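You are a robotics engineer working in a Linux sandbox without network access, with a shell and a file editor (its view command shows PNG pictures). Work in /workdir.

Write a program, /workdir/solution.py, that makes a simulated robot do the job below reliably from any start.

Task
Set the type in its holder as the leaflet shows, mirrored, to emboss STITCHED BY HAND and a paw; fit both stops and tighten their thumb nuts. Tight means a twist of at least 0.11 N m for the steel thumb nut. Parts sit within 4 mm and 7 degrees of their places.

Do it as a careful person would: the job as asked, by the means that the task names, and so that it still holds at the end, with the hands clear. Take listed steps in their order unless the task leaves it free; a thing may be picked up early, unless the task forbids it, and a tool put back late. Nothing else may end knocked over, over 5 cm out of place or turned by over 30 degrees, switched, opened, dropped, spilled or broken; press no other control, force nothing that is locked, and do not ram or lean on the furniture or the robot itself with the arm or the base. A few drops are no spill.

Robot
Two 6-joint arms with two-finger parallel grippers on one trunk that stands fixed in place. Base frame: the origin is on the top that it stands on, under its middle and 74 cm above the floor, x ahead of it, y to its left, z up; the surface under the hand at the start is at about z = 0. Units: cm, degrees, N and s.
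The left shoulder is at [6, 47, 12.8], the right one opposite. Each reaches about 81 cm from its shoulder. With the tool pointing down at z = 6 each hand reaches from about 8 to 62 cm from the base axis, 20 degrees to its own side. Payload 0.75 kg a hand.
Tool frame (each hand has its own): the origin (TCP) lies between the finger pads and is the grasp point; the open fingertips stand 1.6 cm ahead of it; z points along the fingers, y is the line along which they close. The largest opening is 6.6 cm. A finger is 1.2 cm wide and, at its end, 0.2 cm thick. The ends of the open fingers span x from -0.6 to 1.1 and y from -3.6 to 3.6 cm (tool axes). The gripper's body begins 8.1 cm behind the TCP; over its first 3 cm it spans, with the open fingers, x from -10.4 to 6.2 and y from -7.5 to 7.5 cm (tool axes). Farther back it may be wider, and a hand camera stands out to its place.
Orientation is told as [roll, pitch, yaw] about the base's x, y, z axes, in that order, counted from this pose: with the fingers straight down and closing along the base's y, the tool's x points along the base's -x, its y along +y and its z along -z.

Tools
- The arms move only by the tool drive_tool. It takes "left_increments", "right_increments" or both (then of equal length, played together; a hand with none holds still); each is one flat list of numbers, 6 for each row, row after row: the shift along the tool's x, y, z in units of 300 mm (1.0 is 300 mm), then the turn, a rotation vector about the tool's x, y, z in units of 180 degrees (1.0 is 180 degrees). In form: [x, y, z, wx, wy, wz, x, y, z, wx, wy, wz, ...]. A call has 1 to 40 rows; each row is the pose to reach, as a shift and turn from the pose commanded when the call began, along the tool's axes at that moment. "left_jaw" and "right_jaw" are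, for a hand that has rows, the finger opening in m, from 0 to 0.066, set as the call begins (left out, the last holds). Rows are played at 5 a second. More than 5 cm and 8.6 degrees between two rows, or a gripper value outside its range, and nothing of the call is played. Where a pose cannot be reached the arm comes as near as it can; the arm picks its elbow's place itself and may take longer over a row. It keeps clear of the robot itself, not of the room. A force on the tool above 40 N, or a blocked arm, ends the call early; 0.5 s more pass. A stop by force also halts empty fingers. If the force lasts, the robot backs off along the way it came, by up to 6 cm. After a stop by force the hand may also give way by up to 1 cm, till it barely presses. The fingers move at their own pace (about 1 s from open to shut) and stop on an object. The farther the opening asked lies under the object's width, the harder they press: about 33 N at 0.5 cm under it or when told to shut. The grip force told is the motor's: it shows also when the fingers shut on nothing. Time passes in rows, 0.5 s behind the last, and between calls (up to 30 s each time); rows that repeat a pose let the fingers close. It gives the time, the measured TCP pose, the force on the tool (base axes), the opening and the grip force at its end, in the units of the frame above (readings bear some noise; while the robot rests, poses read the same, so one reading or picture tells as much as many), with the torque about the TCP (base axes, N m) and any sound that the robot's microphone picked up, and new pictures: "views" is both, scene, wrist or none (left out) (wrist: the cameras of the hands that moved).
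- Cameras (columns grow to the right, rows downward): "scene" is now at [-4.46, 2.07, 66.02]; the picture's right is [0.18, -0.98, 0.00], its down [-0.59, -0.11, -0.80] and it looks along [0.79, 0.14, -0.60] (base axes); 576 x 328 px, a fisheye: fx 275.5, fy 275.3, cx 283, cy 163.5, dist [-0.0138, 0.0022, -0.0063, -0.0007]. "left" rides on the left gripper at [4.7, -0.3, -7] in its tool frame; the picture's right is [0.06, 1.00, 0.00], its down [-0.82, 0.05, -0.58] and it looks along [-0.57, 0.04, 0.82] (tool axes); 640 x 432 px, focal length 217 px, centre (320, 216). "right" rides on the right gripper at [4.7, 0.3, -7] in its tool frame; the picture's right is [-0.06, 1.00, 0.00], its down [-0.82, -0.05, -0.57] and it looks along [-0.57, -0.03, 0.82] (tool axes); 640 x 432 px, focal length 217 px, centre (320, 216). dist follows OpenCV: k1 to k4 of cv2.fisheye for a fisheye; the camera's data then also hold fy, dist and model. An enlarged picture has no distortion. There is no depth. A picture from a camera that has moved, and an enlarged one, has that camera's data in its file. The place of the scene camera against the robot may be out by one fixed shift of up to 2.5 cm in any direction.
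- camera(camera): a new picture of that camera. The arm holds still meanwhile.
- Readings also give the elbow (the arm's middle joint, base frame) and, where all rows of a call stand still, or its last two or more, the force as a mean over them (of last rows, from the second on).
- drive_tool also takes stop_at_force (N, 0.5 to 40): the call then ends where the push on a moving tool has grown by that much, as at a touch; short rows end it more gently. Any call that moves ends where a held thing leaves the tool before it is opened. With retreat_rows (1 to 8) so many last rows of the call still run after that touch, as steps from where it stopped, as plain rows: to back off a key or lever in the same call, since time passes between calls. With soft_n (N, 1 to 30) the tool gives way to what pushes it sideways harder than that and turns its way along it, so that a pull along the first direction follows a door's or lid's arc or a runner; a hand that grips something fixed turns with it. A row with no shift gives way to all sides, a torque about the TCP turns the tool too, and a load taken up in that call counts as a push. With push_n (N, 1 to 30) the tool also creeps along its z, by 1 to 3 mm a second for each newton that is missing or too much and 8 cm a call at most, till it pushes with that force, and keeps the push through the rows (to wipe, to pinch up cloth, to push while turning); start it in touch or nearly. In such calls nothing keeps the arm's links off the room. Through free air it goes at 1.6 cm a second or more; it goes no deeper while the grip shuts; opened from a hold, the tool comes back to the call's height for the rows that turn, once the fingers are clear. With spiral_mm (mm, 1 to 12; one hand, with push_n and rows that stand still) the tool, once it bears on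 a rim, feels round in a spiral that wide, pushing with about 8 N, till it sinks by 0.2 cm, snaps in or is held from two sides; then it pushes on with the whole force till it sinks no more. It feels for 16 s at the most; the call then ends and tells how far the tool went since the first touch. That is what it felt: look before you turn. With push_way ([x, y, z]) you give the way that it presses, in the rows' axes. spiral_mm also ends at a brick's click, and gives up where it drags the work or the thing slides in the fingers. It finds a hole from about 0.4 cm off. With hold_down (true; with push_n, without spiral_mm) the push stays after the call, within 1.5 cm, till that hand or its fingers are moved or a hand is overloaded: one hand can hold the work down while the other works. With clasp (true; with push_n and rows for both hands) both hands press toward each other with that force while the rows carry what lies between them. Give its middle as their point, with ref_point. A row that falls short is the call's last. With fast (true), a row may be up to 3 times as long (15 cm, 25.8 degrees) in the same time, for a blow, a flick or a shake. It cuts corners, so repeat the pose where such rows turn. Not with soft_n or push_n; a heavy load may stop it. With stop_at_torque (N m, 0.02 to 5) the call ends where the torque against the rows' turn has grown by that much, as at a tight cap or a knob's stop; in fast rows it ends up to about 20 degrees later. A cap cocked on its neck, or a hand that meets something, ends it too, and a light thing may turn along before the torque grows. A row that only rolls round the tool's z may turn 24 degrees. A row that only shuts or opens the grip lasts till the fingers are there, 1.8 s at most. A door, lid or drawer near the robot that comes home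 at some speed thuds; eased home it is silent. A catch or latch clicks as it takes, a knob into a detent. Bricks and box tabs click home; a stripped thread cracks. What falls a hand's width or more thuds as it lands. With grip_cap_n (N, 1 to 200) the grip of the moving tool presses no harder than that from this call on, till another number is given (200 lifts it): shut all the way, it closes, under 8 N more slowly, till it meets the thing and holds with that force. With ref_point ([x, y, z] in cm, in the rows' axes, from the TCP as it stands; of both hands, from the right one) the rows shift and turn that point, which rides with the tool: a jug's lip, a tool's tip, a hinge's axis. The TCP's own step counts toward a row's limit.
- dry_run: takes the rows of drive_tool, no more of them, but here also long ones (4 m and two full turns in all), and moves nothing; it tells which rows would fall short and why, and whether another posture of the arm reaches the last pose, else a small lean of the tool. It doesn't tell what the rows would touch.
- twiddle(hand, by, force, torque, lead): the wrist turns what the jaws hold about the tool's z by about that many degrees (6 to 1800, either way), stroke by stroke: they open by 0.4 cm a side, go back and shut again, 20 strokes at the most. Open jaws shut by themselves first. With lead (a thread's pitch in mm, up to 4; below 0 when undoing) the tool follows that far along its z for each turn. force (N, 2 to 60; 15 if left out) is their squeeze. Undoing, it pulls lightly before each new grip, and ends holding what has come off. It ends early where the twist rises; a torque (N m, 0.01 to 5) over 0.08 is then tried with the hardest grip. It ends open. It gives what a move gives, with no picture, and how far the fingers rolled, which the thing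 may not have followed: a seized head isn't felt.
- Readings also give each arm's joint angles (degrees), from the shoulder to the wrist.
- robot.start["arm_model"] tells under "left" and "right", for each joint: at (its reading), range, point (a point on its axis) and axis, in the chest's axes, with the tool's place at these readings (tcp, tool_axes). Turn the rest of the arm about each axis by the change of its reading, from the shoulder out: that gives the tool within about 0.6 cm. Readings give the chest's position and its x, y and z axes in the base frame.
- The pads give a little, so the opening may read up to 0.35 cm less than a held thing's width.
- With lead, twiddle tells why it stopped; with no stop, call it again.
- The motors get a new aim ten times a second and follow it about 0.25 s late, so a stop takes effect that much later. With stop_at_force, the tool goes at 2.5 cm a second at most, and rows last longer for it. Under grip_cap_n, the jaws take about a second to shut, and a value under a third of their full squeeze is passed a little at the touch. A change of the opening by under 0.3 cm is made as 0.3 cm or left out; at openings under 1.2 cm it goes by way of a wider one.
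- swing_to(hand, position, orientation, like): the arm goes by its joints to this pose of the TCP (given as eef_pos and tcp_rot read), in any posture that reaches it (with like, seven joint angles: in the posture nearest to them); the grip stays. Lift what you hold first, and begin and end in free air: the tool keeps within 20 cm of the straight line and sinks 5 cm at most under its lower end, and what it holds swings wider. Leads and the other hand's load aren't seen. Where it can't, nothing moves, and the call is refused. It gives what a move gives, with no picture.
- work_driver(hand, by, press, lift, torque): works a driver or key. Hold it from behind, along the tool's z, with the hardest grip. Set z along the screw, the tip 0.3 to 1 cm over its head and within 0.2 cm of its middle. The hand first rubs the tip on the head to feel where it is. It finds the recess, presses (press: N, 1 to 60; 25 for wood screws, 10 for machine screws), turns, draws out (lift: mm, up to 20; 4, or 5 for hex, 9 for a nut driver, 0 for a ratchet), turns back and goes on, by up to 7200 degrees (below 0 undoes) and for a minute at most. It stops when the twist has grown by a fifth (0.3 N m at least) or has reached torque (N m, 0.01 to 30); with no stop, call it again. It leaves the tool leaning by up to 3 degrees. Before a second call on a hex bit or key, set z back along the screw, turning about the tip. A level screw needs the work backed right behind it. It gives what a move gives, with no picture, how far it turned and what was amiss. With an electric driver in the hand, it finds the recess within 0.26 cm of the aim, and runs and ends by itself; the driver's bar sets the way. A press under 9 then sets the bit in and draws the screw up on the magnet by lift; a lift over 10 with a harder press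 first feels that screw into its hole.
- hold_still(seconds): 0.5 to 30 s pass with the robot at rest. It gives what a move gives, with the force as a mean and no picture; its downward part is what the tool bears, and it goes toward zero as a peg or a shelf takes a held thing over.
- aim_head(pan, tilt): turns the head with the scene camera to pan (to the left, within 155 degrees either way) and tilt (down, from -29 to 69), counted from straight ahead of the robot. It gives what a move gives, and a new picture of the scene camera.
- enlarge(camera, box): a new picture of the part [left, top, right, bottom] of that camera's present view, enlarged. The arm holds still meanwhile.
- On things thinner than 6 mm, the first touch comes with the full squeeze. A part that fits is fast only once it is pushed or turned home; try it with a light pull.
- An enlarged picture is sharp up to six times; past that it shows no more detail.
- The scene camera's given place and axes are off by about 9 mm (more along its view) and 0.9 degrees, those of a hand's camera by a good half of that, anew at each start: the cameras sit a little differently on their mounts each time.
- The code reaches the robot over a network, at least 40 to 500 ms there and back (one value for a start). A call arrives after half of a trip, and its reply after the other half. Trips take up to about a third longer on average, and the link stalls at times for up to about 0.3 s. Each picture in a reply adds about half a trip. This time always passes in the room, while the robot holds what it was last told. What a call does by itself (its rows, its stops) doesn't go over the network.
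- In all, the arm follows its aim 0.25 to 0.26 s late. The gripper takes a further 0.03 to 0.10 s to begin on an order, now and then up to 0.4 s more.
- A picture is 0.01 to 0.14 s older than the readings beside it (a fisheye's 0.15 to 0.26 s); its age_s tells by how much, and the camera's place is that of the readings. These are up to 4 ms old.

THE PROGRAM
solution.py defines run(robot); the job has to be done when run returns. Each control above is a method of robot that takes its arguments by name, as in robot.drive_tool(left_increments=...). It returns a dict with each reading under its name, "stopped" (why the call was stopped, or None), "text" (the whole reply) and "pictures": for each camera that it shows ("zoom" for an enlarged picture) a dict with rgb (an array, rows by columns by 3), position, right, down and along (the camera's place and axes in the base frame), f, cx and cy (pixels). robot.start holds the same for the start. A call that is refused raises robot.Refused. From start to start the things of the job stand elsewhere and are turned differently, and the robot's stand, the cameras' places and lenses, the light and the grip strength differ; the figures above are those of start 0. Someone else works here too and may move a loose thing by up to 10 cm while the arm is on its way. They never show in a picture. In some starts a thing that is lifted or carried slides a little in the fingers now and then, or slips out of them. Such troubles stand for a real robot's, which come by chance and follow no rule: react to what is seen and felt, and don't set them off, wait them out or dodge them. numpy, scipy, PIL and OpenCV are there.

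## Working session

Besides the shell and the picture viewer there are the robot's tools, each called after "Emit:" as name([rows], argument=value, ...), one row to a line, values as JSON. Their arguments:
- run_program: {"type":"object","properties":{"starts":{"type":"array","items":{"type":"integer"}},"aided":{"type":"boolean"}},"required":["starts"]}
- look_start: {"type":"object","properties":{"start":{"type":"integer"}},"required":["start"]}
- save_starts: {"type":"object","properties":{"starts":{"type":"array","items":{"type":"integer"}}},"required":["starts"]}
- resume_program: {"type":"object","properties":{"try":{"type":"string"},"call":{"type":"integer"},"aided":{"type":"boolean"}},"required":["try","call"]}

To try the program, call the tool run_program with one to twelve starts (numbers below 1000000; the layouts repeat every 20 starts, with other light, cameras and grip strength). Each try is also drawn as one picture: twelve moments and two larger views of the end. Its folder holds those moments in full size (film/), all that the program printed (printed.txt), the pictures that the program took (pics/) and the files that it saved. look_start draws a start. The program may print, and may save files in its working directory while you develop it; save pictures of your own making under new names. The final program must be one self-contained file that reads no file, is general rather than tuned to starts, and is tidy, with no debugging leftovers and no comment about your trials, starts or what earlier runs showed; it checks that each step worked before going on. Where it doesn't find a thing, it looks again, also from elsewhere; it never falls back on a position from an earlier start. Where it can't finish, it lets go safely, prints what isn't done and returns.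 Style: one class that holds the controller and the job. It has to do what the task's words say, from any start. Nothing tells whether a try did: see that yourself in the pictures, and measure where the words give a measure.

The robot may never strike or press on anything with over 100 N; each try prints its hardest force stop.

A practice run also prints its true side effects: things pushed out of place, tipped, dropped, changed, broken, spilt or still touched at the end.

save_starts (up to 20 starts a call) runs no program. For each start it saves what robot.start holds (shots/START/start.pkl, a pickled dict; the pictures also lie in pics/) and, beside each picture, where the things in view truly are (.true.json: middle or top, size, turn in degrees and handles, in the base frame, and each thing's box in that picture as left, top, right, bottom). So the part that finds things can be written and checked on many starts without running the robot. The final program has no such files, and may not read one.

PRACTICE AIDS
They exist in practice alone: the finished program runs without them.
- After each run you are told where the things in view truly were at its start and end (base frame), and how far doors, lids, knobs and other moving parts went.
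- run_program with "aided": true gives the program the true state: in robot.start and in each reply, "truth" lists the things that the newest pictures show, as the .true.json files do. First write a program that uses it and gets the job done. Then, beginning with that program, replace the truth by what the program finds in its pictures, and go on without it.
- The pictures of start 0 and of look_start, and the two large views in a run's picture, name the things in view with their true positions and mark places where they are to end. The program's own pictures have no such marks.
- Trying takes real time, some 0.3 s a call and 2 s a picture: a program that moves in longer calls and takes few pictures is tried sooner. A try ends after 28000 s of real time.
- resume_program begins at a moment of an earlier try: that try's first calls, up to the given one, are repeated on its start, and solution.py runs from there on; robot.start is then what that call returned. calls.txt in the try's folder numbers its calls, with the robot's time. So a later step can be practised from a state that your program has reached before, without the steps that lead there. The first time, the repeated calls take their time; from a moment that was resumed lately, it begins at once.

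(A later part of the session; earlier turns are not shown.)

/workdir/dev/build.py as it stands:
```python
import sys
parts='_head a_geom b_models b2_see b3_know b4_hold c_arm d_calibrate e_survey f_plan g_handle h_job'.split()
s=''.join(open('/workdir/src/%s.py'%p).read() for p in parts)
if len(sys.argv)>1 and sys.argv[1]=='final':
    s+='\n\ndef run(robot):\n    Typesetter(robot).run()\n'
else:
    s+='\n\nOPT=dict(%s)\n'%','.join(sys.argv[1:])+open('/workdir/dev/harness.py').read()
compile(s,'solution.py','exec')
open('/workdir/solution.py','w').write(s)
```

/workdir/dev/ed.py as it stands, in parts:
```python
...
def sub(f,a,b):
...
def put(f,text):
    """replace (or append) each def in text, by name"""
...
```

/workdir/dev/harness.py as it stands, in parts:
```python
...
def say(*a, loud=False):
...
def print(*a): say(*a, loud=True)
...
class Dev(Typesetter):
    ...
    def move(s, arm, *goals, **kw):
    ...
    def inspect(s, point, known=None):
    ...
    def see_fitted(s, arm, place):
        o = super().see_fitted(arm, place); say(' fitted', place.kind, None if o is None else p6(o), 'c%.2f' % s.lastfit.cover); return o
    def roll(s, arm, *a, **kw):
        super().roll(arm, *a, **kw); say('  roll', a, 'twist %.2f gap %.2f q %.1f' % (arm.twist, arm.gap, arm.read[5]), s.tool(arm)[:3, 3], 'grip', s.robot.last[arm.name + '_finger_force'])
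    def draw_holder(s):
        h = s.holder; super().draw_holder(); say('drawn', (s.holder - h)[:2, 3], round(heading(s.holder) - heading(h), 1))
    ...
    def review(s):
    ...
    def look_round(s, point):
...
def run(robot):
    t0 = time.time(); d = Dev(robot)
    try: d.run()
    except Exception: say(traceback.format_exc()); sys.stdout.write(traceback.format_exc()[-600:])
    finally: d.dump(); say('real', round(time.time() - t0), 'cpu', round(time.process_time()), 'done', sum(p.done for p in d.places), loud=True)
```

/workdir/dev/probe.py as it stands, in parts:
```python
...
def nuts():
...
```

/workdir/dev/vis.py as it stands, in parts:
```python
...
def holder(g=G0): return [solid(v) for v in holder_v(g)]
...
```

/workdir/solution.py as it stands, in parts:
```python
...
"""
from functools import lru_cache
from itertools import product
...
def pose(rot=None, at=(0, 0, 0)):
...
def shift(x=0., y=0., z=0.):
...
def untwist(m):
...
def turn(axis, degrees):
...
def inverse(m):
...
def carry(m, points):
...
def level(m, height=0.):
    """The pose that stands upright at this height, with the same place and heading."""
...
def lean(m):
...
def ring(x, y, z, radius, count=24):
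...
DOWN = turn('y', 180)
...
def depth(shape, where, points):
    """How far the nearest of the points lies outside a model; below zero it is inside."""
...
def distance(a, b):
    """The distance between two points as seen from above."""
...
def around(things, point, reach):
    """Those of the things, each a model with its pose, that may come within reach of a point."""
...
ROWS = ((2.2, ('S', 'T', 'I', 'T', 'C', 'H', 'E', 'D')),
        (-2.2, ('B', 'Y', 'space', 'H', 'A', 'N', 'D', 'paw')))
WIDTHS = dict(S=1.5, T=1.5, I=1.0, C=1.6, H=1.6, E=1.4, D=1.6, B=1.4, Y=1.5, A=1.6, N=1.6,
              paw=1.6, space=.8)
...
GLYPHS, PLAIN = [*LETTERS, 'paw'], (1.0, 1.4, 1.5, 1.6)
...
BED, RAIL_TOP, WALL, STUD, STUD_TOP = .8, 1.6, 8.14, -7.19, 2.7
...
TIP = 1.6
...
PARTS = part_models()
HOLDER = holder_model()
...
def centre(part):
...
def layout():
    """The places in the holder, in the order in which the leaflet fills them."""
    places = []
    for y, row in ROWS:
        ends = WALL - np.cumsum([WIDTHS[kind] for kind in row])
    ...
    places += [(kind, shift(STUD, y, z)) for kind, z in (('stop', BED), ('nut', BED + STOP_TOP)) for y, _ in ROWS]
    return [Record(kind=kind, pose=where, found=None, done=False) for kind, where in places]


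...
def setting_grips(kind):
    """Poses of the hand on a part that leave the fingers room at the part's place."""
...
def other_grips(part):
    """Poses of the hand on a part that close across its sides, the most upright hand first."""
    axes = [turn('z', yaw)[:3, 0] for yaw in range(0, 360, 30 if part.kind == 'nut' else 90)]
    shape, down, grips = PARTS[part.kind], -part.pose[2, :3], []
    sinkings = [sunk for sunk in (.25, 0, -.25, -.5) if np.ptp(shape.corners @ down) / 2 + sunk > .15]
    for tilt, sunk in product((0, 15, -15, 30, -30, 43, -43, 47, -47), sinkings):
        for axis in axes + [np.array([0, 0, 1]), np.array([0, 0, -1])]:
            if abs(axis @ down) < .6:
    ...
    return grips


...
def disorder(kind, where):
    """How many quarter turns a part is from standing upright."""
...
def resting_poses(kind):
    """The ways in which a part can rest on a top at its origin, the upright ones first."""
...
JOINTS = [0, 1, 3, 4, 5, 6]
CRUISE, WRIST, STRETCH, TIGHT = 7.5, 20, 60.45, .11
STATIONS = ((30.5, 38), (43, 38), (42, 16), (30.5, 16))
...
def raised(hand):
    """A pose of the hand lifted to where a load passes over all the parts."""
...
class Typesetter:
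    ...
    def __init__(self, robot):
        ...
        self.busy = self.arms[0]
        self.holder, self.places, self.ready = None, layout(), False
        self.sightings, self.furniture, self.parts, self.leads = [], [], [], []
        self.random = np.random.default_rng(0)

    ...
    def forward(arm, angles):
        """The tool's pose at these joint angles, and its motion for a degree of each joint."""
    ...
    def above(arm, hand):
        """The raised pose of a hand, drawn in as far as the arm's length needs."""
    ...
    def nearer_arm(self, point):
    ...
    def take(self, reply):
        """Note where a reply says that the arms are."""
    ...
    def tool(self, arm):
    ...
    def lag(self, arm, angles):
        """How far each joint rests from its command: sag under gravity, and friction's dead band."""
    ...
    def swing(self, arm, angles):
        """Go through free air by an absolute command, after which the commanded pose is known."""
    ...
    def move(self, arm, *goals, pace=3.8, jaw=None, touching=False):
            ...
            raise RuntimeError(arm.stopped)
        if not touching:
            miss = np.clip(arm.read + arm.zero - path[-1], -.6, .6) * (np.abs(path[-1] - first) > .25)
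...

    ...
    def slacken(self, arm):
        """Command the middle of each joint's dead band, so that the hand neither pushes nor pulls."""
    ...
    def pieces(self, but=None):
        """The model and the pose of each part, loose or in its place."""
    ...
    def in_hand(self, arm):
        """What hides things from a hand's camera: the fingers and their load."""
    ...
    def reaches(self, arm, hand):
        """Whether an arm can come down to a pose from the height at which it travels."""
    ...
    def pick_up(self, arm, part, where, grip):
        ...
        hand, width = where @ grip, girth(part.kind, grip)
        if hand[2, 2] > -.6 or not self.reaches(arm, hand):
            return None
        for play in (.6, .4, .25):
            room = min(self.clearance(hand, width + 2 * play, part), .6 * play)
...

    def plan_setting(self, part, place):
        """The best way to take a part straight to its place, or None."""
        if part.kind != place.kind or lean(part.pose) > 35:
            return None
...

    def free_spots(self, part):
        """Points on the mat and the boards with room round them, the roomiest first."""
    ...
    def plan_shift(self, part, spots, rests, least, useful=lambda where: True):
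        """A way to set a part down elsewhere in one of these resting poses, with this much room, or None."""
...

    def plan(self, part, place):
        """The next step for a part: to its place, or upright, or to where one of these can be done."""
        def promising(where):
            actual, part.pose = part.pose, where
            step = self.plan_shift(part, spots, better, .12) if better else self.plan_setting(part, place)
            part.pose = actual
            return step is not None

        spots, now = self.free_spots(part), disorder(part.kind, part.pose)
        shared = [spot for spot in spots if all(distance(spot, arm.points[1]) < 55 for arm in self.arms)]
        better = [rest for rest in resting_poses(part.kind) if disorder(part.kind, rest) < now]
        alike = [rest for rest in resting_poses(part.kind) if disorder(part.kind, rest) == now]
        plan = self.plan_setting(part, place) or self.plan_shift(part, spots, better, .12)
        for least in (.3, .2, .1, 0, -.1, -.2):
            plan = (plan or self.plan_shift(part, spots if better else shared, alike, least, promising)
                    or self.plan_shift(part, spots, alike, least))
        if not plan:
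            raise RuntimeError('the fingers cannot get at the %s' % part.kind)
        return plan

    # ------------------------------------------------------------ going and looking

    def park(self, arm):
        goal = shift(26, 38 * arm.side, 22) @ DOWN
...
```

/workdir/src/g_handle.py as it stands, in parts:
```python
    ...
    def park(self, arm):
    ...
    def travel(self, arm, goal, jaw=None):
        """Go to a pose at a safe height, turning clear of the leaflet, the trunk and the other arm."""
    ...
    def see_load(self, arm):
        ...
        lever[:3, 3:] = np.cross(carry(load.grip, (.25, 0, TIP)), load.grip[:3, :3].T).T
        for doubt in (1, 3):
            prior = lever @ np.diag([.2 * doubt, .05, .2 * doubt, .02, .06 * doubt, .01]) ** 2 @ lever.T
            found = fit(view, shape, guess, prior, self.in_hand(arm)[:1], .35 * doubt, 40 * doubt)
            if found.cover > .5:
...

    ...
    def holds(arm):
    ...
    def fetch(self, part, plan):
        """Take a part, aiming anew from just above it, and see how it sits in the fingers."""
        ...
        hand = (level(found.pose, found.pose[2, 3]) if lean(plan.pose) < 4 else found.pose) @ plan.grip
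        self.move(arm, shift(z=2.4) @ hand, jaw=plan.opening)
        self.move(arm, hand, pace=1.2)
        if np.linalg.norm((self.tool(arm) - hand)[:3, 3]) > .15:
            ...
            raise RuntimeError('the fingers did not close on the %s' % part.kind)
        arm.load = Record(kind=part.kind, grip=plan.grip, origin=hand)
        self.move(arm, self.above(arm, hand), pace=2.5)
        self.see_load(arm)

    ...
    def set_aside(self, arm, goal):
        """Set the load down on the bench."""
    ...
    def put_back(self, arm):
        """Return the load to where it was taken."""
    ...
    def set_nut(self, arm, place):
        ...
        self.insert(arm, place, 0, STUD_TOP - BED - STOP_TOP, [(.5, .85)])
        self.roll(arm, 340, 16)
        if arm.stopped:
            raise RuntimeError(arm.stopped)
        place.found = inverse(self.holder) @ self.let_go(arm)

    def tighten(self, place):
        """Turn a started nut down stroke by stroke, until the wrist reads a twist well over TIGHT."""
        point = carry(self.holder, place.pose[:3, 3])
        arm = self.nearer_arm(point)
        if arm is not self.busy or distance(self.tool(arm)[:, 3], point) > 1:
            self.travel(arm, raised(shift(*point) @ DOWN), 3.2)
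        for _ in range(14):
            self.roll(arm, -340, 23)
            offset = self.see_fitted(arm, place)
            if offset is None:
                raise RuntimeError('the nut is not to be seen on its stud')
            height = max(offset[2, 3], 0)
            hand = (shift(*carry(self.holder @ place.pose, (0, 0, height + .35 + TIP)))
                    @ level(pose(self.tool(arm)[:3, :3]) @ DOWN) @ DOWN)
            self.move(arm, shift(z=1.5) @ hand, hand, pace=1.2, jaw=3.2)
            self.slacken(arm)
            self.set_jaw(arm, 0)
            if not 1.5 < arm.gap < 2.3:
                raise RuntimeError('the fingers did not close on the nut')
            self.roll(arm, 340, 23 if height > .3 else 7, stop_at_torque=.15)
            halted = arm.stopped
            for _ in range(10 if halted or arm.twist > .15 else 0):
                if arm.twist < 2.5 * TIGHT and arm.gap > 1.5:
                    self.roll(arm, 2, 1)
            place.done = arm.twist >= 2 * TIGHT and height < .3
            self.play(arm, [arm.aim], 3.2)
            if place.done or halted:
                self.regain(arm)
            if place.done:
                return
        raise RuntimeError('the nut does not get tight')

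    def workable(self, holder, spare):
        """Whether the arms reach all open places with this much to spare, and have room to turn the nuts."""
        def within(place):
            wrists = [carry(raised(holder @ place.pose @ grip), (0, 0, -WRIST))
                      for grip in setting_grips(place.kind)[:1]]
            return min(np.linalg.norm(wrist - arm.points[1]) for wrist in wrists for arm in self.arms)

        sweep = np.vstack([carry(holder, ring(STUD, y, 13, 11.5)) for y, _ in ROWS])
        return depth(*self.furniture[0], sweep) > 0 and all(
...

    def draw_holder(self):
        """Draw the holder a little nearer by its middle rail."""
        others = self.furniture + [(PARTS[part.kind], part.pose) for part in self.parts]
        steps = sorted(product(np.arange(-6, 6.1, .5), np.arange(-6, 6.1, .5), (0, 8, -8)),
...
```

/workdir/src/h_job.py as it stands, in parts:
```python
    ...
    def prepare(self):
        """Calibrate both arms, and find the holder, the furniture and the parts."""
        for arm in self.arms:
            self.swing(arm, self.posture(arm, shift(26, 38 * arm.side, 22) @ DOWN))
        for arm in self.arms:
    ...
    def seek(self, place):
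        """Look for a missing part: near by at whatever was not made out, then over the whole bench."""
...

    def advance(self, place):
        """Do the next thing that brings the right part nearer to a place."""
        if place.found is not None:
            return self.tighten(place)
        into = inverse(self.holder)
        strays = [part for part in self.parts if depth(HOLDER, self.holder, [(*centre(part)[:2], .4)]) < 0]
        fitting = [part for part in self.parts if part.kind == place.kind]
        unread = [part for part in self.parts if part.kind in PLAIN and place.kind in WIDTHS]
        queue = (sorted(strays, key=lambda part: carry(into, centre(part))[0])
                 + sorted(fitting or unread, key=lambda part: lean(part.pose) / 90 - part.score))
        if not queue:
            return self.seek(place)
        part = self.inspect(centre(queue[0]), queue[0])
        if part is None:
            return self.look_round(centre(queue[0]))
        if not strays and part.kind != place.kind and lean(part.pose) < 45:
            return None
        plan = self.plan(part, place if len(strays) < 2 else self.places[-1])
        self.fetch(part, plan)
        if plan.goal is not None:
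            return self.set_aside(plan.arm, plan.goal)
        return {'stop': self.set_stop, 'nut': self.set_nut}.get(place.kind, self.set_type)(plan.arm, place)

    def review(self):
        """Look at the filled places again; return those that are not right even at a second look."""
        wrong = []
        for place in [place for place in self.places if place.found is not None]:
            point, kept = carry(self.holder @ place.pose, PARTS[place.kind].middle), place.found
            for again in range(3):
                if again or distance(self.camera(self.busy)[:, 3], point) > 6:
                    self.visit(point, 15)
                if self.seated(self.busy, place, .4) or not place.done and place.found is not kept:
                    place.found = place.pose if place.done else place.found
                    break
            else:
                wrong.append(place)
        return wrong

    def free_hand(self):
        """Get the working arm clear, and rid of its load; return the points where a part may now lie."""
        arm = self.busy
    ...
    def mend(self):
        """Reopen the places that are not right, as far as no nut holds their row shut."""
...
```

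```bash
cd /workdir; cp -r src src_bak5; cd dev; cat > e1.py <<'E'
from ed import *
sub('c_arm','''        self.holder, self.places, self.ready = None, layout(), False
        self.sightings, self.furniture, self.parts, self.leads = [], [], [], []
''','''        self.holder, self.places, self.ready, self.proofread = None, layout(), False, False
        self.sightings, self.furniture, self.parts, self.leads = [], [], [], []
        self.failed_grips, self.draws, self.setbacks = [], 0, 0
''')
put('c_arm','''
    def roll(self, arm, degrees):
        """Turn the hand clockwise about its own axis, as far as the wrist allows; return the twist read."""
        end = np.r_[arm.aim[:5], np.clip(arm.aim[5] + arm.sense * degrees, -ROLL, ROLL)]
        count = int(abs(end - arm.aim)[5] / 23) + 1
        self.play(arm, list(np.linspace(arm.aim, end, count + 1)[1:]))
        return arm.twist

    def play(self, arm, aims, jaw=None):
        """Send joint commands as rows of the tool; after a stop the command is only roughly known."""
        if jaw is not None:
            arm.jaw = jaw
        for k in range(0, len(aims), 40):
            origin = inverse(self.forward(arm, arm.aim)[0])
            rows = [untwist(origin @ self.forward(arm, aim)[0]) / np.repeat([30, np.pi], 3)
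                    for aim in aims[k:k + 40]]
            reply = self.take(self.robot.drive_tool(**{
                arm.name + '_increments': np.ravel(rows).tolist(), arm.name + '_jaw': arm.jaw / 100}))
            if reply['stopped']:
                arm.aim = arm.read.copy()
                raise RuntimeError(reply['stopped'])
            arm.aim = aims[k:k + 40][-1]

    def set_jaw(self, arm, opening):
        self.play(arm, [arm.aim], opening)

    def regain(self, arm):
        """Rise from wherever a stop has left the hand, and command it absolutely again."""
        for _ in range(3):
            with suppress(RuntimeError):
                self.move(arm, self.above(arm, shift(z=.5) @ self.tool(arm)), pace=2, touching=True)
                break
        self.swing(arm, arm.read + arm.zero - self.lag(arm, arm.read + arm.zero))
''')
sub('c_arm','''        if arm.stopped:
            raise RuntimeError(arm.stopped)
        if not touching''','''        if not touching''')
sub('c_arm','CRUISE, WRIST, STRETCH, TIGHT = 7.5, 20, 60.45, .11','CRUISE, WRIST, STRETCH, ROLL, TIGHT = 7.5, 20, 60.45, 168, .11')
sub('_head','from functools','from contextlib import suppress\nfrom functools')
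sub('b4_hold','found=None, done=False)','found=None, done=False, twist=0.)')
sub('b4_hold','''    axes = [turn('z', yaw)[:3, 0] for yaw in range(0, 360, 30 if part.kind == 'nut' else 90)]
    shape, down, grips = PARTS[part.kind], -part.pose[2, :3], []
''','''    shape, down, grips = PARTS[part.kind], -part.pose[2, :3], []
    axes = [turn('z', yaw)[:3, 0] for yaw in range(0, 360, 30 if part.kind == 'nut' else 90)]
    axes.sort(key=lambda axis: np.ptp(shape.corners @ axis) > 3)
''')
sub('f_plan','''        if hand[2, 2] > -.6 or not self.reaches(arm, hand):
            return None
        for play''','''        tried = any((abs(untwist(inverse(hand) @ other)) < np.repeat([.6, .15], 3)).all()
                    for other in self.failed_grips)
        if tried or hand[2, 2] > -.6 or not self.reaches(arm, hand):
            return None
        for play''')
sub('f_plan','if part.kind != place.kind or','if place is None or part.kind != place.kind or')
put('f_plan','''
    def plan(self, part, place):
        """The next step for a part: to its place, or upright, or to where one of these can be done."""
        def promising(where):
            actual, part.pose = part.pose, where
            step = self.plan_shift(part, spots, better, max(least, .12)) or self.plan_setting(part, place)
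            part.pose = actual
            return step is not None

        spots, now = self.free_spots(part), disorder(part.kind, part.pose)
        shared = [spot for spot in spots if all(distance(spot, arm.points[1]) < 55 for arm in self.arms)]
        better = [rest for rest in resting_poses(part.kind) if disorder(part.kind, rest) < now]
        alike = [rest for rest in resting_poses(part.kind) if disorder(part.kind, rest) == now]
        plan = (self.plan_setting(part, place) or self.plan_shift(part, spots, better, .3)
                or self.plan_shift(part, spots, better, .18))
        for least in (.3, .2, .1, 0, -.1, -.2):
            plan = (plan or self.plan_shift(part, spots if better else shared, alike, least, promising)
                    or self.plan_shift(part, spots, better + alike, least))
        if not plan:
            self.failed_grips.clear()
            raise RuntimeError('the fingers cannot get at the %s' % part.kind)
        return plan
''')
sub('g_handle','''        for doubt in (1, 3):
            prior''','''        covers = self.in_hand(arm)[:1] + around(self.pieces() + [(HOLDER, self.holder)], guess[:, 3], 4)
        for doubt in (1, 3):
            prior''')
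sub('g_handle','prior, self.in_hand(arm)[:1], .35','prior, covers, .35')
sub('g_handle','''        self.move(arm, shift(z=2.4) @ hand, jaw=plan.opening)
''','''        self.failed_grips.append(hand)
        self.move(arm, shift(z=2.4) @ hand, jaw=plan.opening)
''')
sub('g_handle','''        arm.load = Record(kind=part.kind, grip=plan.grip, origin=hand)
''','''        self.failed_grips.pop()
        arm.load = Record(kind=part.kind, grip=plan.grip, origin=hand)
''')
sub('g_handle','''        self.roll(arm, 340, 16)
        if arm.stopped:
            raise RuntimeError(arm.stopped)
''','''        self.roll(arm, 2 * ROLL)
''')
put('g_handle','''
    def tighten(self, place):
        """Turn a started nut down stroke by stroke, until it sits and has taken a twist well over TIGHT."""
        point = carry(self.holder, place.pose[:3, 3])
        arm = self.nearer_arm(point)
        if arm is not self.busy or distance(self.tool(arm)[:, 3], point) > 1:
            self.travel(arm, raised(shift(*point) @ DOWN), 3.2)
        self.roll(arm, -2 * ROLL)
        friction, slips = np.mean([self.roll(arm, 3) for _ in range(8)]), 0
        for _ in range(16):
            height = self.grip_nut(arm, place)
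            taken = self.stroke(arm, friction)
            if taken > .6 * TIGHT and height > .5:
                self.roll(arm, -2 * ROLL)
            elif taken > .6 * TIGHT:
                place.twist, slips = max(place.twist, taken), slips + 1
            place.done = place.twist > 1.2 * TIGHT or slips > 4
            self.set_jaw(arm, 3.2)
            if place.done:
                return self.move(arm, self.above(arm, self.tool(arm)), pace=2)
        raise RuntimeError('the nut does not get tight')

    def grip_nut(self, arm, place):
        """Wind the wrist back and take the nut on the wrist's axis; return its height over its seat."""
        self.roll(arm, -2 * ROLL)
        offset = self.see_fitted(arm, place)
        if offset is None:
            raise RuntimeError('the nut is not to be seen on its stud')
        height = max(offset[2, 3], 0)
        hand = (shift(*carry(self.holder @ place.pose, (0, 0, height + .3 + TIP)))
                @ level(pose(self.tool(arm)[:3, :3]) @ DOWN) @ DOWN @ shift(-.05))
        self.move(arm, shift(z=1.5) @ hand, hand, pace=1.2, jaw=3.2)
        if distance(self.tool(arm)[:, 3], hand[:, 3]) > .08:
            self.move(arm, hand)
        self.slacken(arm)
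        self.set_jaw(arm, 0)
        if not 1.5 < arm.gap < 2.3:
            raise RuntimeError('the fingers did not close on the nut')
        return height

    def stroke(self, arm, friction):
        """Turn the nut in steps, in small ones where it resists; return the most twist that it took."""
        gap, twists, most = arm.gap, [0., 0.], 0.
        while (arm.sense * arm.aim[5] < ROLL - 1 and len(twists) < 32 and arm.gap > gap - .07
               and most < 1.5 * TIGHT and np.count_nonzero(np.array(twists) > .6 * TIGHT) < 8):
            twists.append(self.roll(arm, 3 if max(twists[-3:]) > .6 * TIGHT else 22) - friction)
            most = max(most, np.mean(twists[-3:]))
        return most

    def workable(self, holder, spare):
        """Whether the arms reach all open places with this much to spare, and have room to turn the nuts."""
        wrists = [carry(raised(holder @ place.pose @ setting_grips(place.kind)[0]), (0, 0, -WRIST))
                  for place in self.places if not place.done]
        sweep = np.vstack([carry(holder, ring(STUD, y, 13, 11.5)) for y, _ in ROWS])
        return depth(*self.furniture[0], sweep) > 0 and all(
            np.linalg.norm(wrist - self.nearer_arm(wrist).points[1]) < STRETCH - spare for wrist in wrists)
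''')
sub('g_handle','''        others = self.furniture + [(PARTS''','''        self.draws += 1
        others = self.furniture + [(PARTS''')
# move tighten's helpers behind it
s=open('src/g_handle.py').read()
i=s.index('    def grip_nut'); tail=s[i:]; s=s[:i].rstrip('\n')+'\n'
j=s.index('    def workable'); s=s[:j]+tail.rstrip('\n')+'\n\n'+s[j:]; open('src/g_handle.py','w').write(s)

sub('h_job','''        for arm in self.arms:
            self.swing(''','''        self.sightings, self.parts, self.leads = [], [], []
        for arm in self.arms:
            arm.zero = np.zeros(6)
            self.swing(''')
put('h_job','''
    def advance(self, place):
        """Do the next thing that brings the right part nearer to a place."""
        def effort(part):
            far = self.nearer_arm(centre(part)) is not self.nearer_arm(carry(self.holder, place.pose[:3, 3]))
            return lean(part.pose) / 90 + .2 * far - part.score

        if place.found is not None:
            return self.tighten(place)
        strays = [part for part in self.parts if depth(HOLDER, self.holder, [(*centre(part)[:2], .4)]) < 0]
        strays.sort(key=lambda part: centre(part) @ self.holder[:3, 0])
        fitting = [part for part in self.parts if part.kind == place.kind]
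        unread = [part for part in self.parts if part.kind in PLAIN and place.kind in WIDTHS]
        queue = strays + sorted(fitting or unread, key=effort)
        if not queue:
            return self.seek(place)
        part = self.inspect(centre(queue[0]), queue[0])
        if part is None:
            return self.look_round(centre(queue[0]))
        if not strays and part.kind != place.kind and lean(part.pose) < 45:
            return None
        plan = self.plan(part, place if len(strays) < 2 else None)
        self.fetch(part, plan)
        if plan.goal is not None:
            return self.set_aside(plan.arm, plan.goal)
        return {'stop': self.set_stop, 'nut': self.set_nut}.get(place.kind, self.set_type)(plan.arm, place)

    def free_hand(self):
        """Get the working arm clear, and rid of its load; return the points where a part may now lie."""
        arm = self.busy
        points = [carry(self.tool(arm), (0, 0, TIP))]
        if not self.holds(arm):
            arm.load = None
            self.set_jaw(arm, np.clip(arm.gap + 1, 3.2, 6.6))
        self.regain(arm)
        if self.holds(arm):
            points = [carry(arm.load.origin, (0, 0, TIP))]
            self.put_back(arm)
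        arm.load = None
        return points

    def work(self):
        """Take the next step of the job."""
        place = next(place for place in self.places if not place.done)
        if place.kind == 'stop' and not self.proofread:
            self.mend()
            self.proofread = True
        elif self.draws < 5 and not self.workable(self.holder, .9):
            self.draw_holder()
        else:
            self.advance(place)

    def finish(self):
        """Let go of everything, look over the work once more and take the hands away."""
        self.free_hand()
        for place in self.review():
            place.done = False
        self.park(self.busy)

    def persist(self, step, times=3):
        """Try a step until it goes without a setback; tell whether it did."""
        for _ in range(times):
            try:
                step()
                return True
            except (RuntimeError, ValueError, IndexError, cv2.error, self.robot.Refused) as setback:
                print('Setback:', setback)
                self.setbacks += 1
        return False

    def run(self):
        """Fill the places in their order, starting over from what is seen after each setback."""
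        if self.persist(self.prepare):
            for _ in range(200):
                if all(place.done for place in self.places) or self.setbacks > 24:
                    break
                if not self.persist(self.work, 1):
                    self.persist(self.recover)
            self.persist(self.finish)
        undone = [place.kind for place in self.places
                  if not place.done or place.kind == 'nut' and place.twist < TIGHT]
        print('Not done: ' + ', '.join(undone) if undone else 'The type is set and both nuts are tight.')
''')
s=open('src/h_job.py').read()
i=s.index('    def finish'); tail=s[i:]; s=s[:i].rstrip('\n')+'\n'
j=s.index('    def run'); s=s[:j]+tail.rstrip('\n')+'\n\n'+s[j:]; open('src/h_job.py','w').write(s)
sub('dev/harness.py','''    def roll(s, arm, *a, **kw):
        super().roll(arm, *a, **kw); say('  roll', a, 'twist %.2f gap %.2f q %.1f' % (arm.twist, arm.gap, arm.read[5]), s.tool(arm)[:3, 3], 'grip', s.robot.last[arm.name + '_finger_force'])
''','''    def roll(s, arm, degrees):
        t = super().roll(arm, degrees); s.rolls = getattr(s, 'rolls', []) + [(degrees, t, arm.gap)]; return t
    def stroke(s, arm, friction):
        s.rolls = []; a = s.tool(arm)
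        try: r = super().stroke(arm, friction); return r
        finally: say('  stroke %.3f' % locals().get('r', -1), 'fr %.3f grip %.0f' % (friction, s.robot.last[arm.name + '_finger_force']), 'gap %.2f' % arm.gap, a[:3, 3], (s.tool(arm) - a)[:3, 3], ' '.join('%s%d' % ('.' * (d < 5), round(100 * t)) for d, t, g in s.rolls))
    def persist(s, step, times=3):
        def logged():
            try: step()
            except (ValueError, IndexError, cv2.error): say(traceback.format_exc()); raise
        return super().persist(logged, times)
''')
sub('dev/harness.py',"'done', sum(p.done for p in d.places), loud","'done', sum(p.done for p in d.places), 'twist %.2f %.2f' % (d.places[-2].twist, d.places[-1].twist), loud")
E
python e1.py; cd ..; grep -n "stopped" src/*.py; python dev/build.py; python -m pyflakes solution.py 2>/dev/null | head; sed -n '/def tighten/,/def draw_holder/p' src/g_handle.py | grep def; grep "def " src/h_job.py
```

```text
src/c_arm.py:183:            if reply['stopped']:
src/c_arm.py:185:                raise RuntimeError(reply['stopped'])
    def tighten(self, place):
    def grip_nut(self, arm, place):
    def stroke(self, arm, friction):
    def workable(self, holder, spare):
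    def draw_holder(self):
    def prepare(self):
    def stations(self, points):
    def survey(self, points):
    def seek(self, place):
    def advance(self, place):
        def effort(part):
    def review(self):
    def free_hand(self):
    def recover(self):
    def mend(self):
    def work(self):
    def finish(self):
    def persist(self, step, times=3):
    def run(self):
```

```bash
cd /workdir; rm -rf runs/015_* runs/017_start7/pics runs/017_start0/pics runs/017_start2/pics; python dev/build.py "only=(16,18)"
```

```text
(no output)
```

Emit:
run_program(starts=[7,45,53,55], aided=true)

```text
start 7: the program ran to its end; ended at 404 s after 385 calls; force stops 0; side effects: none; picture: runs/018_start7/film.png
truly, at the start (base frame, cm): type holder middle [37.4, -3.2, 1.4], turned -90.0 degrees; letter s block middle [45.7, -23.9, 2.0], turned -173.0 degrees; letter t block middle [28.5, 13.8, 2.0], turned 164.0 degrees; letter i block middle [41.9, -31.4, 2.0], turned -123.0 degrees; letter t block middle [26.8, 30.4, 2.0], turned -59.0 degrees; letter c block middle [45.4, 38.8, 0.8], turned -19.0 degrees; letter h block middle [31.6, -38.2, 2.0], turned -66.0 degrees; letter e block middle [31.7, 21.1, 2.0], turned 111.0 degrees; letter d block middle [38.2, -40.3, 2.0], turned 132.0 degrees; letter b block middle [34.8, -34.4, 2.0], turned 155.0 degrees; letter y block middle [35.9, 21.1, 2.0], turned 0.0 degrees; space block middle [32.6, 30.0, 1.7], turned -1.0 degrees; letter h block middle [26.6, -16.7, 2.0], turned -127.0 degrees; letter a block middle [37.6, -16.9, 2.0], turned -48.0 degrees; letter n block middle [27.6, 34.7, 2.0], turned -156.0 degrees; letter d block middle [29.7, -27.0, 2.0], turned -169.0 degrees
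truly, at the end (base frame, cm): type holder middle [37.1, -2.4, 1.4], turned -87.0 degrees; letter s block middle [45.7, -23.9, 2.0], turned -173.0 degrees; letter t block middle [28.5, 13.8, 2.0], turned 164.0 degrees; letter i block middle [41.9, -31.4, 2.0], turned -123.0 degrees; letter t block middle [26.9, 30.4, 2.0], turned -59.0 degrees; letter c block middle [45.4, 38.8, 0.8], turned -19.0 degrees; letter h block middle [31.6, -38.2, 2.0], turned -66.0 degrees; letter e block middle [31.7, 21.1, 2.0], turned 111.0 degrees; letter d block middle [38.2, -40.3, 2.0], turned 132.0 degrees; letter b block middle [34.8, -34.4, 2.0], turned 155.0 degrees; letter y block middle [35.9, 21.1, 2.0], turned 0.0 degrees; letter h block middle [26.6, -16.7, 2.0], turned -127.0 degrees; letter a block middle [37.6, -16.9, 2.0], turned -48.0 degrees; letter n block middle [27.6, 34.7, 2.0], turned -156.0 degrees; letter d block middle [29.7, -27.0, 2.0], turned -169.0 degrees; paw block middle [32.3, 34.7, 2.0], turned 81.0 degrees
 160   181 Setback: the nut is not to be seen in the fingers
 385   404 Not done: nut
 385   404 real 379 cpu 32 done 20 twist 0.14 0.00

start 45: the program ran to its end; ended at 483 s after 358 calls; force stops 0; side effects: none; picture: runs/018_start45/film.png
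truly, at the start (base frame, cm): type holder middle [31.8, 0.1, 1.4], turned 39.0 degrees; letter s block middle [45.1, -29.5, 2.0], turned -90.0 degrees; letter t block middle [38.4, 13.3, 2.0], turned 171.0 degrees; letter i block middle [31.0, -36.8, 2.0], turned 49.0 degrees; letter t block middle [35.1, 36.1, 2.0], turned -99.0 degrees; letter c block middle [45.5, 14.4, 2.0], turned 40.0 degrees; letter h block middle [41.5, -24.8, 2.0], turned 117.0 degrees; letter e block middle [40.1, 22.0, 2.0], turned -122.0 degrees; letter d block middle [28.7, -43.4, 1.0], turned 20.0 degrees; letter b block middle [37.9, -19.3, 2.0], turned 149.0 degrees; letter y block middle [40.4, 28.0, 2.0], turned 164.0 degrees; space block middle [42.2, 36.0, 1.7], turned 97.0 degrees; letter h block middle [34.2, -33.3, 2.0], turned 101.0 degrees; letter a block middle [24.4, -13.8, 0.8], turned -65.0 degrees; letter n block middle [26.8, 36.5, 2.0], turned 96.0 degrees; letter d block middle [30.7, -23.9, 2.0], turned -63.0 degrees
truly, at the end (base frame, cm): type holder middle [31.2, -0.5, 1.4], turned 39.0 degrees; letter s block middle [45.1, -29.5, 2.0], turned -90.0 degrees; letter t block middle [38.4, 13.3, 2.0], turned 171.0 degrees; letter i block middle [31.0, -36.8, 2.0], turned 49.0 degrees; letter t block middle [35.1, 36.1, 2.0], turned -99.0 degrees; letter c block middle [45.5, 14.4, 2.0], turned 40.0 degrees; letter h block middle [41.5, -24.8, 2.0], turned 117.0 degrees; letter e block middle [40.1, 22.0, 2.0], turned -122.0 degrees; letter d block middle [28.7, -43.4, 1.0], turned 20.0 degrees; letter b block middle [37.9, -19.3, 2.0], turned 149.0 degrees; letter y block middle [40.4, 28.0, 2.0], turned 164.0 degrees; space block middle [42.2, 36.0,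 1.7], turned 97.0 degrees; letter h block middle [34.2, -33.3, 2.0], turned 101.0 degrees; letter a block middle [24.4, -13.8, 0.8], turned -65.0 degrees; letter n block middle [26.8, 36.5, 2.0], turned 96.0 degrees; letter d block middle [30.7, -23.9, 2.0], turned -63.0 degrees
 358   483 Not done: nut
 358   483 real 424 cpu 29 done 20 twist 0.17 0.00

start 53: the program ran to its end; ended at 492 s after 342 calls; force stops 0; side effects: none; picture: runs/018_start53/film.png
truly, at the start (base frame, cm): type holder middle [31.2, -4.1, 1.4], turned -139.0 degrees; letter s block middle [44.1, -36.1, 0.8], turned 178.0 degrees; letter t block middle [27.4, 39.0, 0.8], turned 93.0 degrees; letter i block middle [34.0, -41.7, 2.0], turned -39.0 degrees; letter t block middle [32.2, 36.8, 2.0], turned -153.0 degrees; letter c block middle [39.1, 24.5, 2.0], turned -13.0 degrees; letter h block middle [38.3, -28.5, 2.0], turned 170.0 degrees; letter e block middle [45.5, 19.3, 2.0], turned -149.0 degrees; letter d block middle [39.2, -39.3, 2.0], turned 145.0 degrees; letter b block middle [43.0, -30.4, 2.0], turned 159.0 degrees; letter y block middle [43.1, 13.3, 2.0], turned -128.0 degrees; space block middle [29.1, 33.0, 1.7], turned -91.0 degrees; letter h block middle [28.9, -17.7, 2.0], turned 47.0 degrees; letter a block middle [27.5, -30.5, 2.0], turned 47.0 degrees; letter n block middle [34.5, 17.2, 2.0], turned 64.0 degrees; letter d block middle [47.0, -36.0, 1.2], turned -176.0 degrees
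truly, at the end (base frame, cm): type holder middle [30.7, -4.4, 1.4], turned -141.0 degrees; letter s block middle [44.1, -36.1, 0.8], turned 178.0 degrees; letter t block middle [27.4, 39.0, 0.8], turned 93.0 degrees; letter i block middle [34.0, -41.7, 2.0], turned -39.0 degrees; letter t block middle [32.2, 36.8, 2.0], turned -153.0 degrees; letter c block middle [39.1, 24.5, 2.0], turned -13.0 degrees; letter h block middle [31.9, -33.4, 2.0], turned 171.0 degrees; letter e block middle [45.5, 19.3, 2.0], turned -149.0 degrees; letter d block middle [39.2, -39.3, 2.0], turned 145.0 degrees; letter b block middle [43.0, -30.4, 2.0], turned 159.0 degrees; letter y block middle [43.1, 13.3, 2.0], turned -128.0 degrees; space block middle [29.1, 33.0, 1.7], turned -91.0 degrees; letter h block middle [28.9, -17.7, 2.0], turned 47.0 degrees; letter a block middle [27.5, -30.5, 2.0], turned 47.0 degrees; letter n block middle [34.5, 17.2, 2.0], turned 64.0 degrees; letter d block middle [47.0, -36.0, 1.2], turned -176.0 degrees
 342   491 Not done: nut
 342   491 real 421 cpu 28 done 20 twist 0.17 0.00

start 55: the program ran to its end; ended at 343 s after 340 calls; force stops 0; side effects: none; picture: runs/018_start55/film.png
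truly, at the start (base frame, cm): type holder middle [32.7, -4.2, 1.4], turned 176.0 degrees; letter s block middle [29.6, -38.6, 2.0], turned -93.0 degrees; letter t block middle [45.0, 29.2, 2.0], turned -167.0 degrees; letter i block middle [39.4, -42.6, 0.5], turned 89.0 degrees; letter t block middle [34.5, 12.6, 2.0], turned 29.0 degrees; letter c block middle [34.3, 33.9, 2.0], turned -20.0 degrees; letter h block middle [29.4, -30.1, 2.0], turned -28.0 degrees; letter e block middle [40.7, 19.9, 2.0], turned -145.0 degrees; letter d block middle [46.1, -16.1, 0.8], turned 92.0 degrees; letter b block middle [40.6, -34.3, 2.0], turned 11.0 degrees; letter y block middle [34.7, 22.8, 2.0], turned -138.0 degrees; space block middle [44.4, 17.7, 1.7], turned 149.0 degrees; letter h block middle [43.4, -42.2, 0.8], turned 175.0 degrees; letter a block middle [30.3, -21.2, 2.0], turned 46.0 degrees; letter n block middle [43.1, 36.5, 2.0], turned 2.0 degrees; letter d block middle [36.2, -34.9, 2.0], turned 96.0 degrees
truly, at the end (base frame, cm): type holder middle [32.5, -4.5, 1.4], turned 174.0 degrees; letter s block middle [29.6, -38.6, 2.0], turned -93.0 degrees; letter t block middle [45.0, 29.2, 2.0], turned -167.0 degrees; letter i block middle [39.4, -42.6, 0.5], turned 89.0 degrees; letter t block middle [34.5, 12.6, 2.0], turned 29.0 degrees; letter c block middle [34.3, 33.9, 2.0], turned -20.0 degrees; letter h block middle [29.4, -30.1, 2.0], turned -28.0 degrees; letter e block middle [40.7, 19.9, 2.0], turned -145.0 degrees; letter d block middle [46.1, -16.1, 0.8], turned 92.0 degrees; letter b block middle [41.1, -37.3, 2.0], turned 11.0 degrees; letter y block middle [34.7, 22.8, 2.0], turned -138.0 degrees; letter h block middle [43.4,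 -42.2, 0.8], turned 175.0 degrees; letter a block middle [30.3, -21.2, 2.0], turned 46.0 degrees; letter n block middle [43.1, 36.5, 2.0], turned 2.0 degrees; letter d block middle [36.2, -34.9, 2.0], turned 96.0 degrees; paw block middle [26.7, 36.5, 2.0], turned 120.0 degrees
 340   342 Not done: nut
 340   342 real 327 cpu 27 done 20 twist 0.17 0.00
```

```bash
cd /workdir; for d in runs/018_*; do echo $d; grep "stroke\|fitted\|holder\|STOP\|SOUND" $d/trace.txt | cut -c1-210; done
```

```text
runs/018_start45
 163   225  fitted stop [-0.01  0.01  0.27  0.03  0.16  0.25] c0.83
 207   288  fitted nut [ 0.01 -0.01  0.67  0.62  0.4   0.14] c0.72
 234   322   stroke 0.055 fr 0.020 grip 32 gap 1.85 [24.15 -3.19  3.9 ] [-0.11 -0.04 -0.06] -2 6 9 .2 .6 .6 -1 9 .6 .4 .10 .9 .4 .6 4 1 0 -1 5 3 4 2 3
 238   327  fitted nut [ 0.   -0.01  0.52  0.18  0.47  0.08] c0.72
 257   352   stroke 0.044 fr 0.020 grip 33 gap 1.88 [23.95 -3.12  3.94] [-0.24 -0.05 -0.04] 2 5 2 4 2 1 3 1 5 2 7 5 8 2 3 4
 261   357  fitted nut [ 0.01 -0.01  0.43  0.17  0.34  0.02] c0.70
 281   383   stroke 0.028 fr 0.020 grip 33 gap 1.88 [23.7  -3.16  4.25] [ 0.05 -0.12 -0.11] 3 2 3 -1 4 1 4 8 -1 4 6 3 6 1 1 10
 285   388  fitted nut [ 0.01 -0.01  0.34  0.06  0.35 -0.05] c0.69
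 307   416   stroke 0.061 fr 0.020 grip 33 gap 1.88 [23.61 -3.31  3.89] [-0.04 -0.03 -0.06] 2 2 1 -1 3 4 2 5 -1 3 11 .9 .4 .3 .3 3 4 5 6
 311   421  fitted nut [-0.   -0.01  0.24  0.09  0.27  0.12] c0.70
 331   447   stroke 0.041 fr 0.020 grip 33 gap 1.88 [23.53 -3.35  3.8 ] [ 0.1  -0.17 -0.03] -2 3 1 -1 -1 2 6 3 -2 3 4 6 5 6 6 6
 335   453  fitted nut [-0.   -0.01  0.15  0.3   0.39  0.05] c0.71
 348   470   stroke 0.175 fr 0.020 grip 33 gap 1.85 [23.66 -3.38  3.81] [ 0.12 -0.06 -0.03] 2 3 7 4 2 6 -4 16 .21 .22
 355   477  fitted stop [-0.04  0.05  0.23 -0.15 -1.27 -0.03] c0.73
 357   477  fitted nut [-0.08  0.    0.21  0.09  0.09 -0.27] c0.71
runs/018_start53
 156   225  fitted stop [ 0.16  0.06  0.22  0.15  0.32 -0.29] c0.90
 198   298  fitted nut [ 0.01 -0.    0.63 -0.11 -0.01 -0.11] c0.67
 217   323   stroke 0.038 fr 0.025 grip 33 gap 1.87 [37.18 -0.71  4.11] [ 0.08 -0.18 -0.  ] 0 6 5 0 4 3 5 5 3 8 5 5 3 3 3 7
 221   329  fitted nut [ 0.01 -0.02  0.46 -0.1   0.08  0.05] c0.75
 245   360   stroke 0.058 fr 0.025 grip 33 gap 1.87 [37.14 -0.88  4.3 ] [ 0.   -0.08 -0.08] 5 3 6 1 6 5 4 4 5 4 3 9 .6 .9 .4 .2 .3 4 5 3
 249   366  fitted nut [ 0.02 -0.01  0.39 -0.13  0.08 -0.03] c0.74
 268   392   stroke 0.038 fr 0.025 grip 33 gap 1.87 [37.11 -0.81  3.95] [ 0.04 -0.2  -0.08] 3 2 -1 3 3 7 6 3 3 2 6 4 6 9 4 4
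 272   397  fitted nut [ 0.01 -0.03  0.3  -0.05  0.07 -0.17] c0.74
 292   423   stroke 0.034 fr 0.025 grip 33 gap 1.87 [36.87 -1.23  3.56] [-0.01  0.01  0.02] 5 8 4 5 5 3 6 5 3 3 1 4 6 5 6 7
 296   429  fitted nut [ 0.   -0.03  0.21 -0.14  0.06 -0.26] c0.74
 315   454   stroke 0.030 fr 0.025 grip 33 gap 1.87 [36.96 -0.87  3.86] [ 0.07 -0.2  -0.09] 3 2 4 3 3 3 2 2 4 3 6 4 2 5 5 7
 319   460  fitted nut [ 0.02 -0.03  0.08  0.03  0.06  0.06] c0.72
 332   478   stroke 0.172 fr 0.025 grip 33 gap 1.87 [36.98 -1.02  3.68] [ 0.22 -0.04 -0.04] 8 3 4 3 4 6 9 28 .23
 339   485  fitted stop [-0.01  0.08  0.17 -0.05  0.08 -0.93] c0.83
 341   485  fitted nut [ 0.04 -0.    0.15  0.38  0.55 -0.09] c0.71
runs/018_start55
 153   156  fitted stop [ 0.01 -0.07  0.21 -0.25  0.22 -0.1 ] c0.84
 198   209  fitted nut [-0.03 -0.01  0.72 -0.37  0.39  0.04] c0.68
 217   227   stroke 0.041 fr 0.014 grip 33 gap 1.88 [40.52 -7.24  3.97] [ 0.04 -0.13 -0.07] 4 5 5 7 4 4 4 5 5 2 6 7 3 -1 2 4
 221   231  fitted nut [-0.03  0.02  0.6  -0.34  0.93  0.27] c0.69
 240   248   stroke 0.030 fr 0.014 grip 33 gap 1.88 [40.63 -7.19  4.1 ] [-0.02 -0.1  -0.07] 1 3 3 1 2 -1 0 2 7 0 7 2 3 0 7 6
 244   253  fitted nut [-0.06  0.02  0.49 -0.52  0.85  0.  ] c0.69
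 264   271   stroke 0.044 fr 0.014 grip 33 gap 1.88 [40.51 -7.33  3.95] [-0.01 -0.12 -0.06] 4 4 2 3 3 -1 5 6 1 1 2 5 5 8 1 8
 268   275  fitted nut [-0.05  0.01  0.4  -0.4   1.    0.14] c0.70
 288   293   stroke 0.040 fr 0.014 grip 33 gap 1.88 [40.44 -7.42  3.78] [-0.04 -0.13 -0.08] 1 1 2 -1 3 5 4 6 1 2 2 5 7 4 4 7
 292   298  fitted nut [-0.03  0.01  0.29 -0.38  0.87  0.29] c0.68
 311   315   stroke 0.050 fr 0.014 grip 33 gap 1.88 [40.32 -7.5   3.8 ] [-0.   -0.11 -0.05] 5 3 1 6 3 5 0 4 2 0 7 5 7 6 6 6
 315   320  fitted nut [-0.06  0.01  0.2  -0.56  0.71  0.02] c0.66
 330   334   stroke 0.169 fr 0.014 grip 33 gap 1.85 [40.4  -7.45  3.71] [-0.05 -0.14 -0.03] 0 8 3 6 4 3 8 .11 .12 .8 .21 .26
 337   339  fitted stop [ 0.11  0.12  0.25  0.68 -0.52 -0.76] c0.82
 339   339  fitted nut [ 0.03  0.04  0.27  0.12  0.87 -0.16] c0.68
runs/018_start7
 149   166  fitted stop [-0.01  0.03  0.23  0.06  0.21  0.28] c0.79
 161   182 STOP drive_tool stopped in row 1 (left hand): the held thing left the tool; the commanded pose is now the 
 172   195  fitted stop [ 0.01  0.13  0.22 -0.17 -0.99 -0.05] c0.83
 236   265  fitted nut [0.03 0.01 0.74 0.35 0.65 0.14] c0.83
 255   283   stroke 0.036 fr 0.018 grip 24 gap 1.89 [40.01  4.01  4.04] [-0.02  0.05 -0.02] 1 3 2 0 3 2 4 7 5 2 3 4 2 2 2 3
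 259   287  fitted nut [ 0.    0.    0.48  0.18  0.28 -0.15] c0.77
 280   307   stroke 0.049 fr 0.018 grip 23 gap 1.89 [40.06  4.01  4.01] [-0.1   0.05 -0.09] 3 5 4 3 1 4 4 4 7 7 4 6 8 .4 .7 .7 4 4
 284   311  fitted nut [ 0.   -0.    0.39 -0.    0.17  0.  ] c0.79
 304   329   stroke 0.028 fr 0.018 grip 23 gap 1.89 [39.91  4.26  3.82] [ 0.02  0.11 -0.04] 5 3 2 0 2 6 4 2 2 7 1 6 2 3 2 4
 308   334  fitted nut [ 0.01  0.    0.3   0.01  0.19 -0.04] c0.79
 329   353   stroke 0.042 fr 0.018 grip 23 gap 1.89 [40.08  4.29  3.91] [-0.15  0.06 -0.08] 2 0 5 8 6 4 0 6 1 9 .1 .0 .4 3 3 7 2 7
 333   357  fitted nut [-0.01 -0.    0.2   0.14  0.3  -0.09] c0.77
 352   374   stroke 0.033 fr 0.018 grip 23 gap 1.87 [39.96  4.42  3.84] [-0.1  0.  -0.1] 0 0 4 1 3 -3 0 2 3 5 4 5 5 4 5 3
 356   379  fitted nut [-0.01  0.    0.1   0.06  0.28 -0.01] c0.75
 375   396   stroke 0.135 fr 0.018 grip 23 gap 1.89 [39.84  4.67  3.62] [-0.3  -0.26  0.04] 4 3 4 5 6 0 5 10 .15 .14 .9 .12 .15 .14 .17
 381   400   holder [-0.18 -0.14 -0.15  0.09  0.13  1.88] c0.73 z -0.11 lean 0.2
 382   400  fitted stop [-0.02  0.02  0.22 -0.21 -1.27 -0.34] c0.75
 384   400  fitted nut [-0.06 -0.03  0.21  0.13 -0.21 -0.04] c0.74
```

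```bash
cd /workdir/dev; cat > e1.py <<'E'
from ed import *
sub('g_handle','place.done = place.twist > 1.2 * TIGHT or slips > 4','place.done = place.twist > 1.35 * TIGHT or slips > (2 if place.twist > TIGHT else 4)')
sub('g_handle','most < 1.5 * TIGHT','most < 1.7 * TIGHT')
sub('g_handle','@ DOWN @ shift(-.05))','@ DOWN @ shift(-.2 if place.twist else -.05))')
E
python e1.py; cd ..; python dev/build.py; rm -rf runs/018_*/pics
```

```text
(no output)
```

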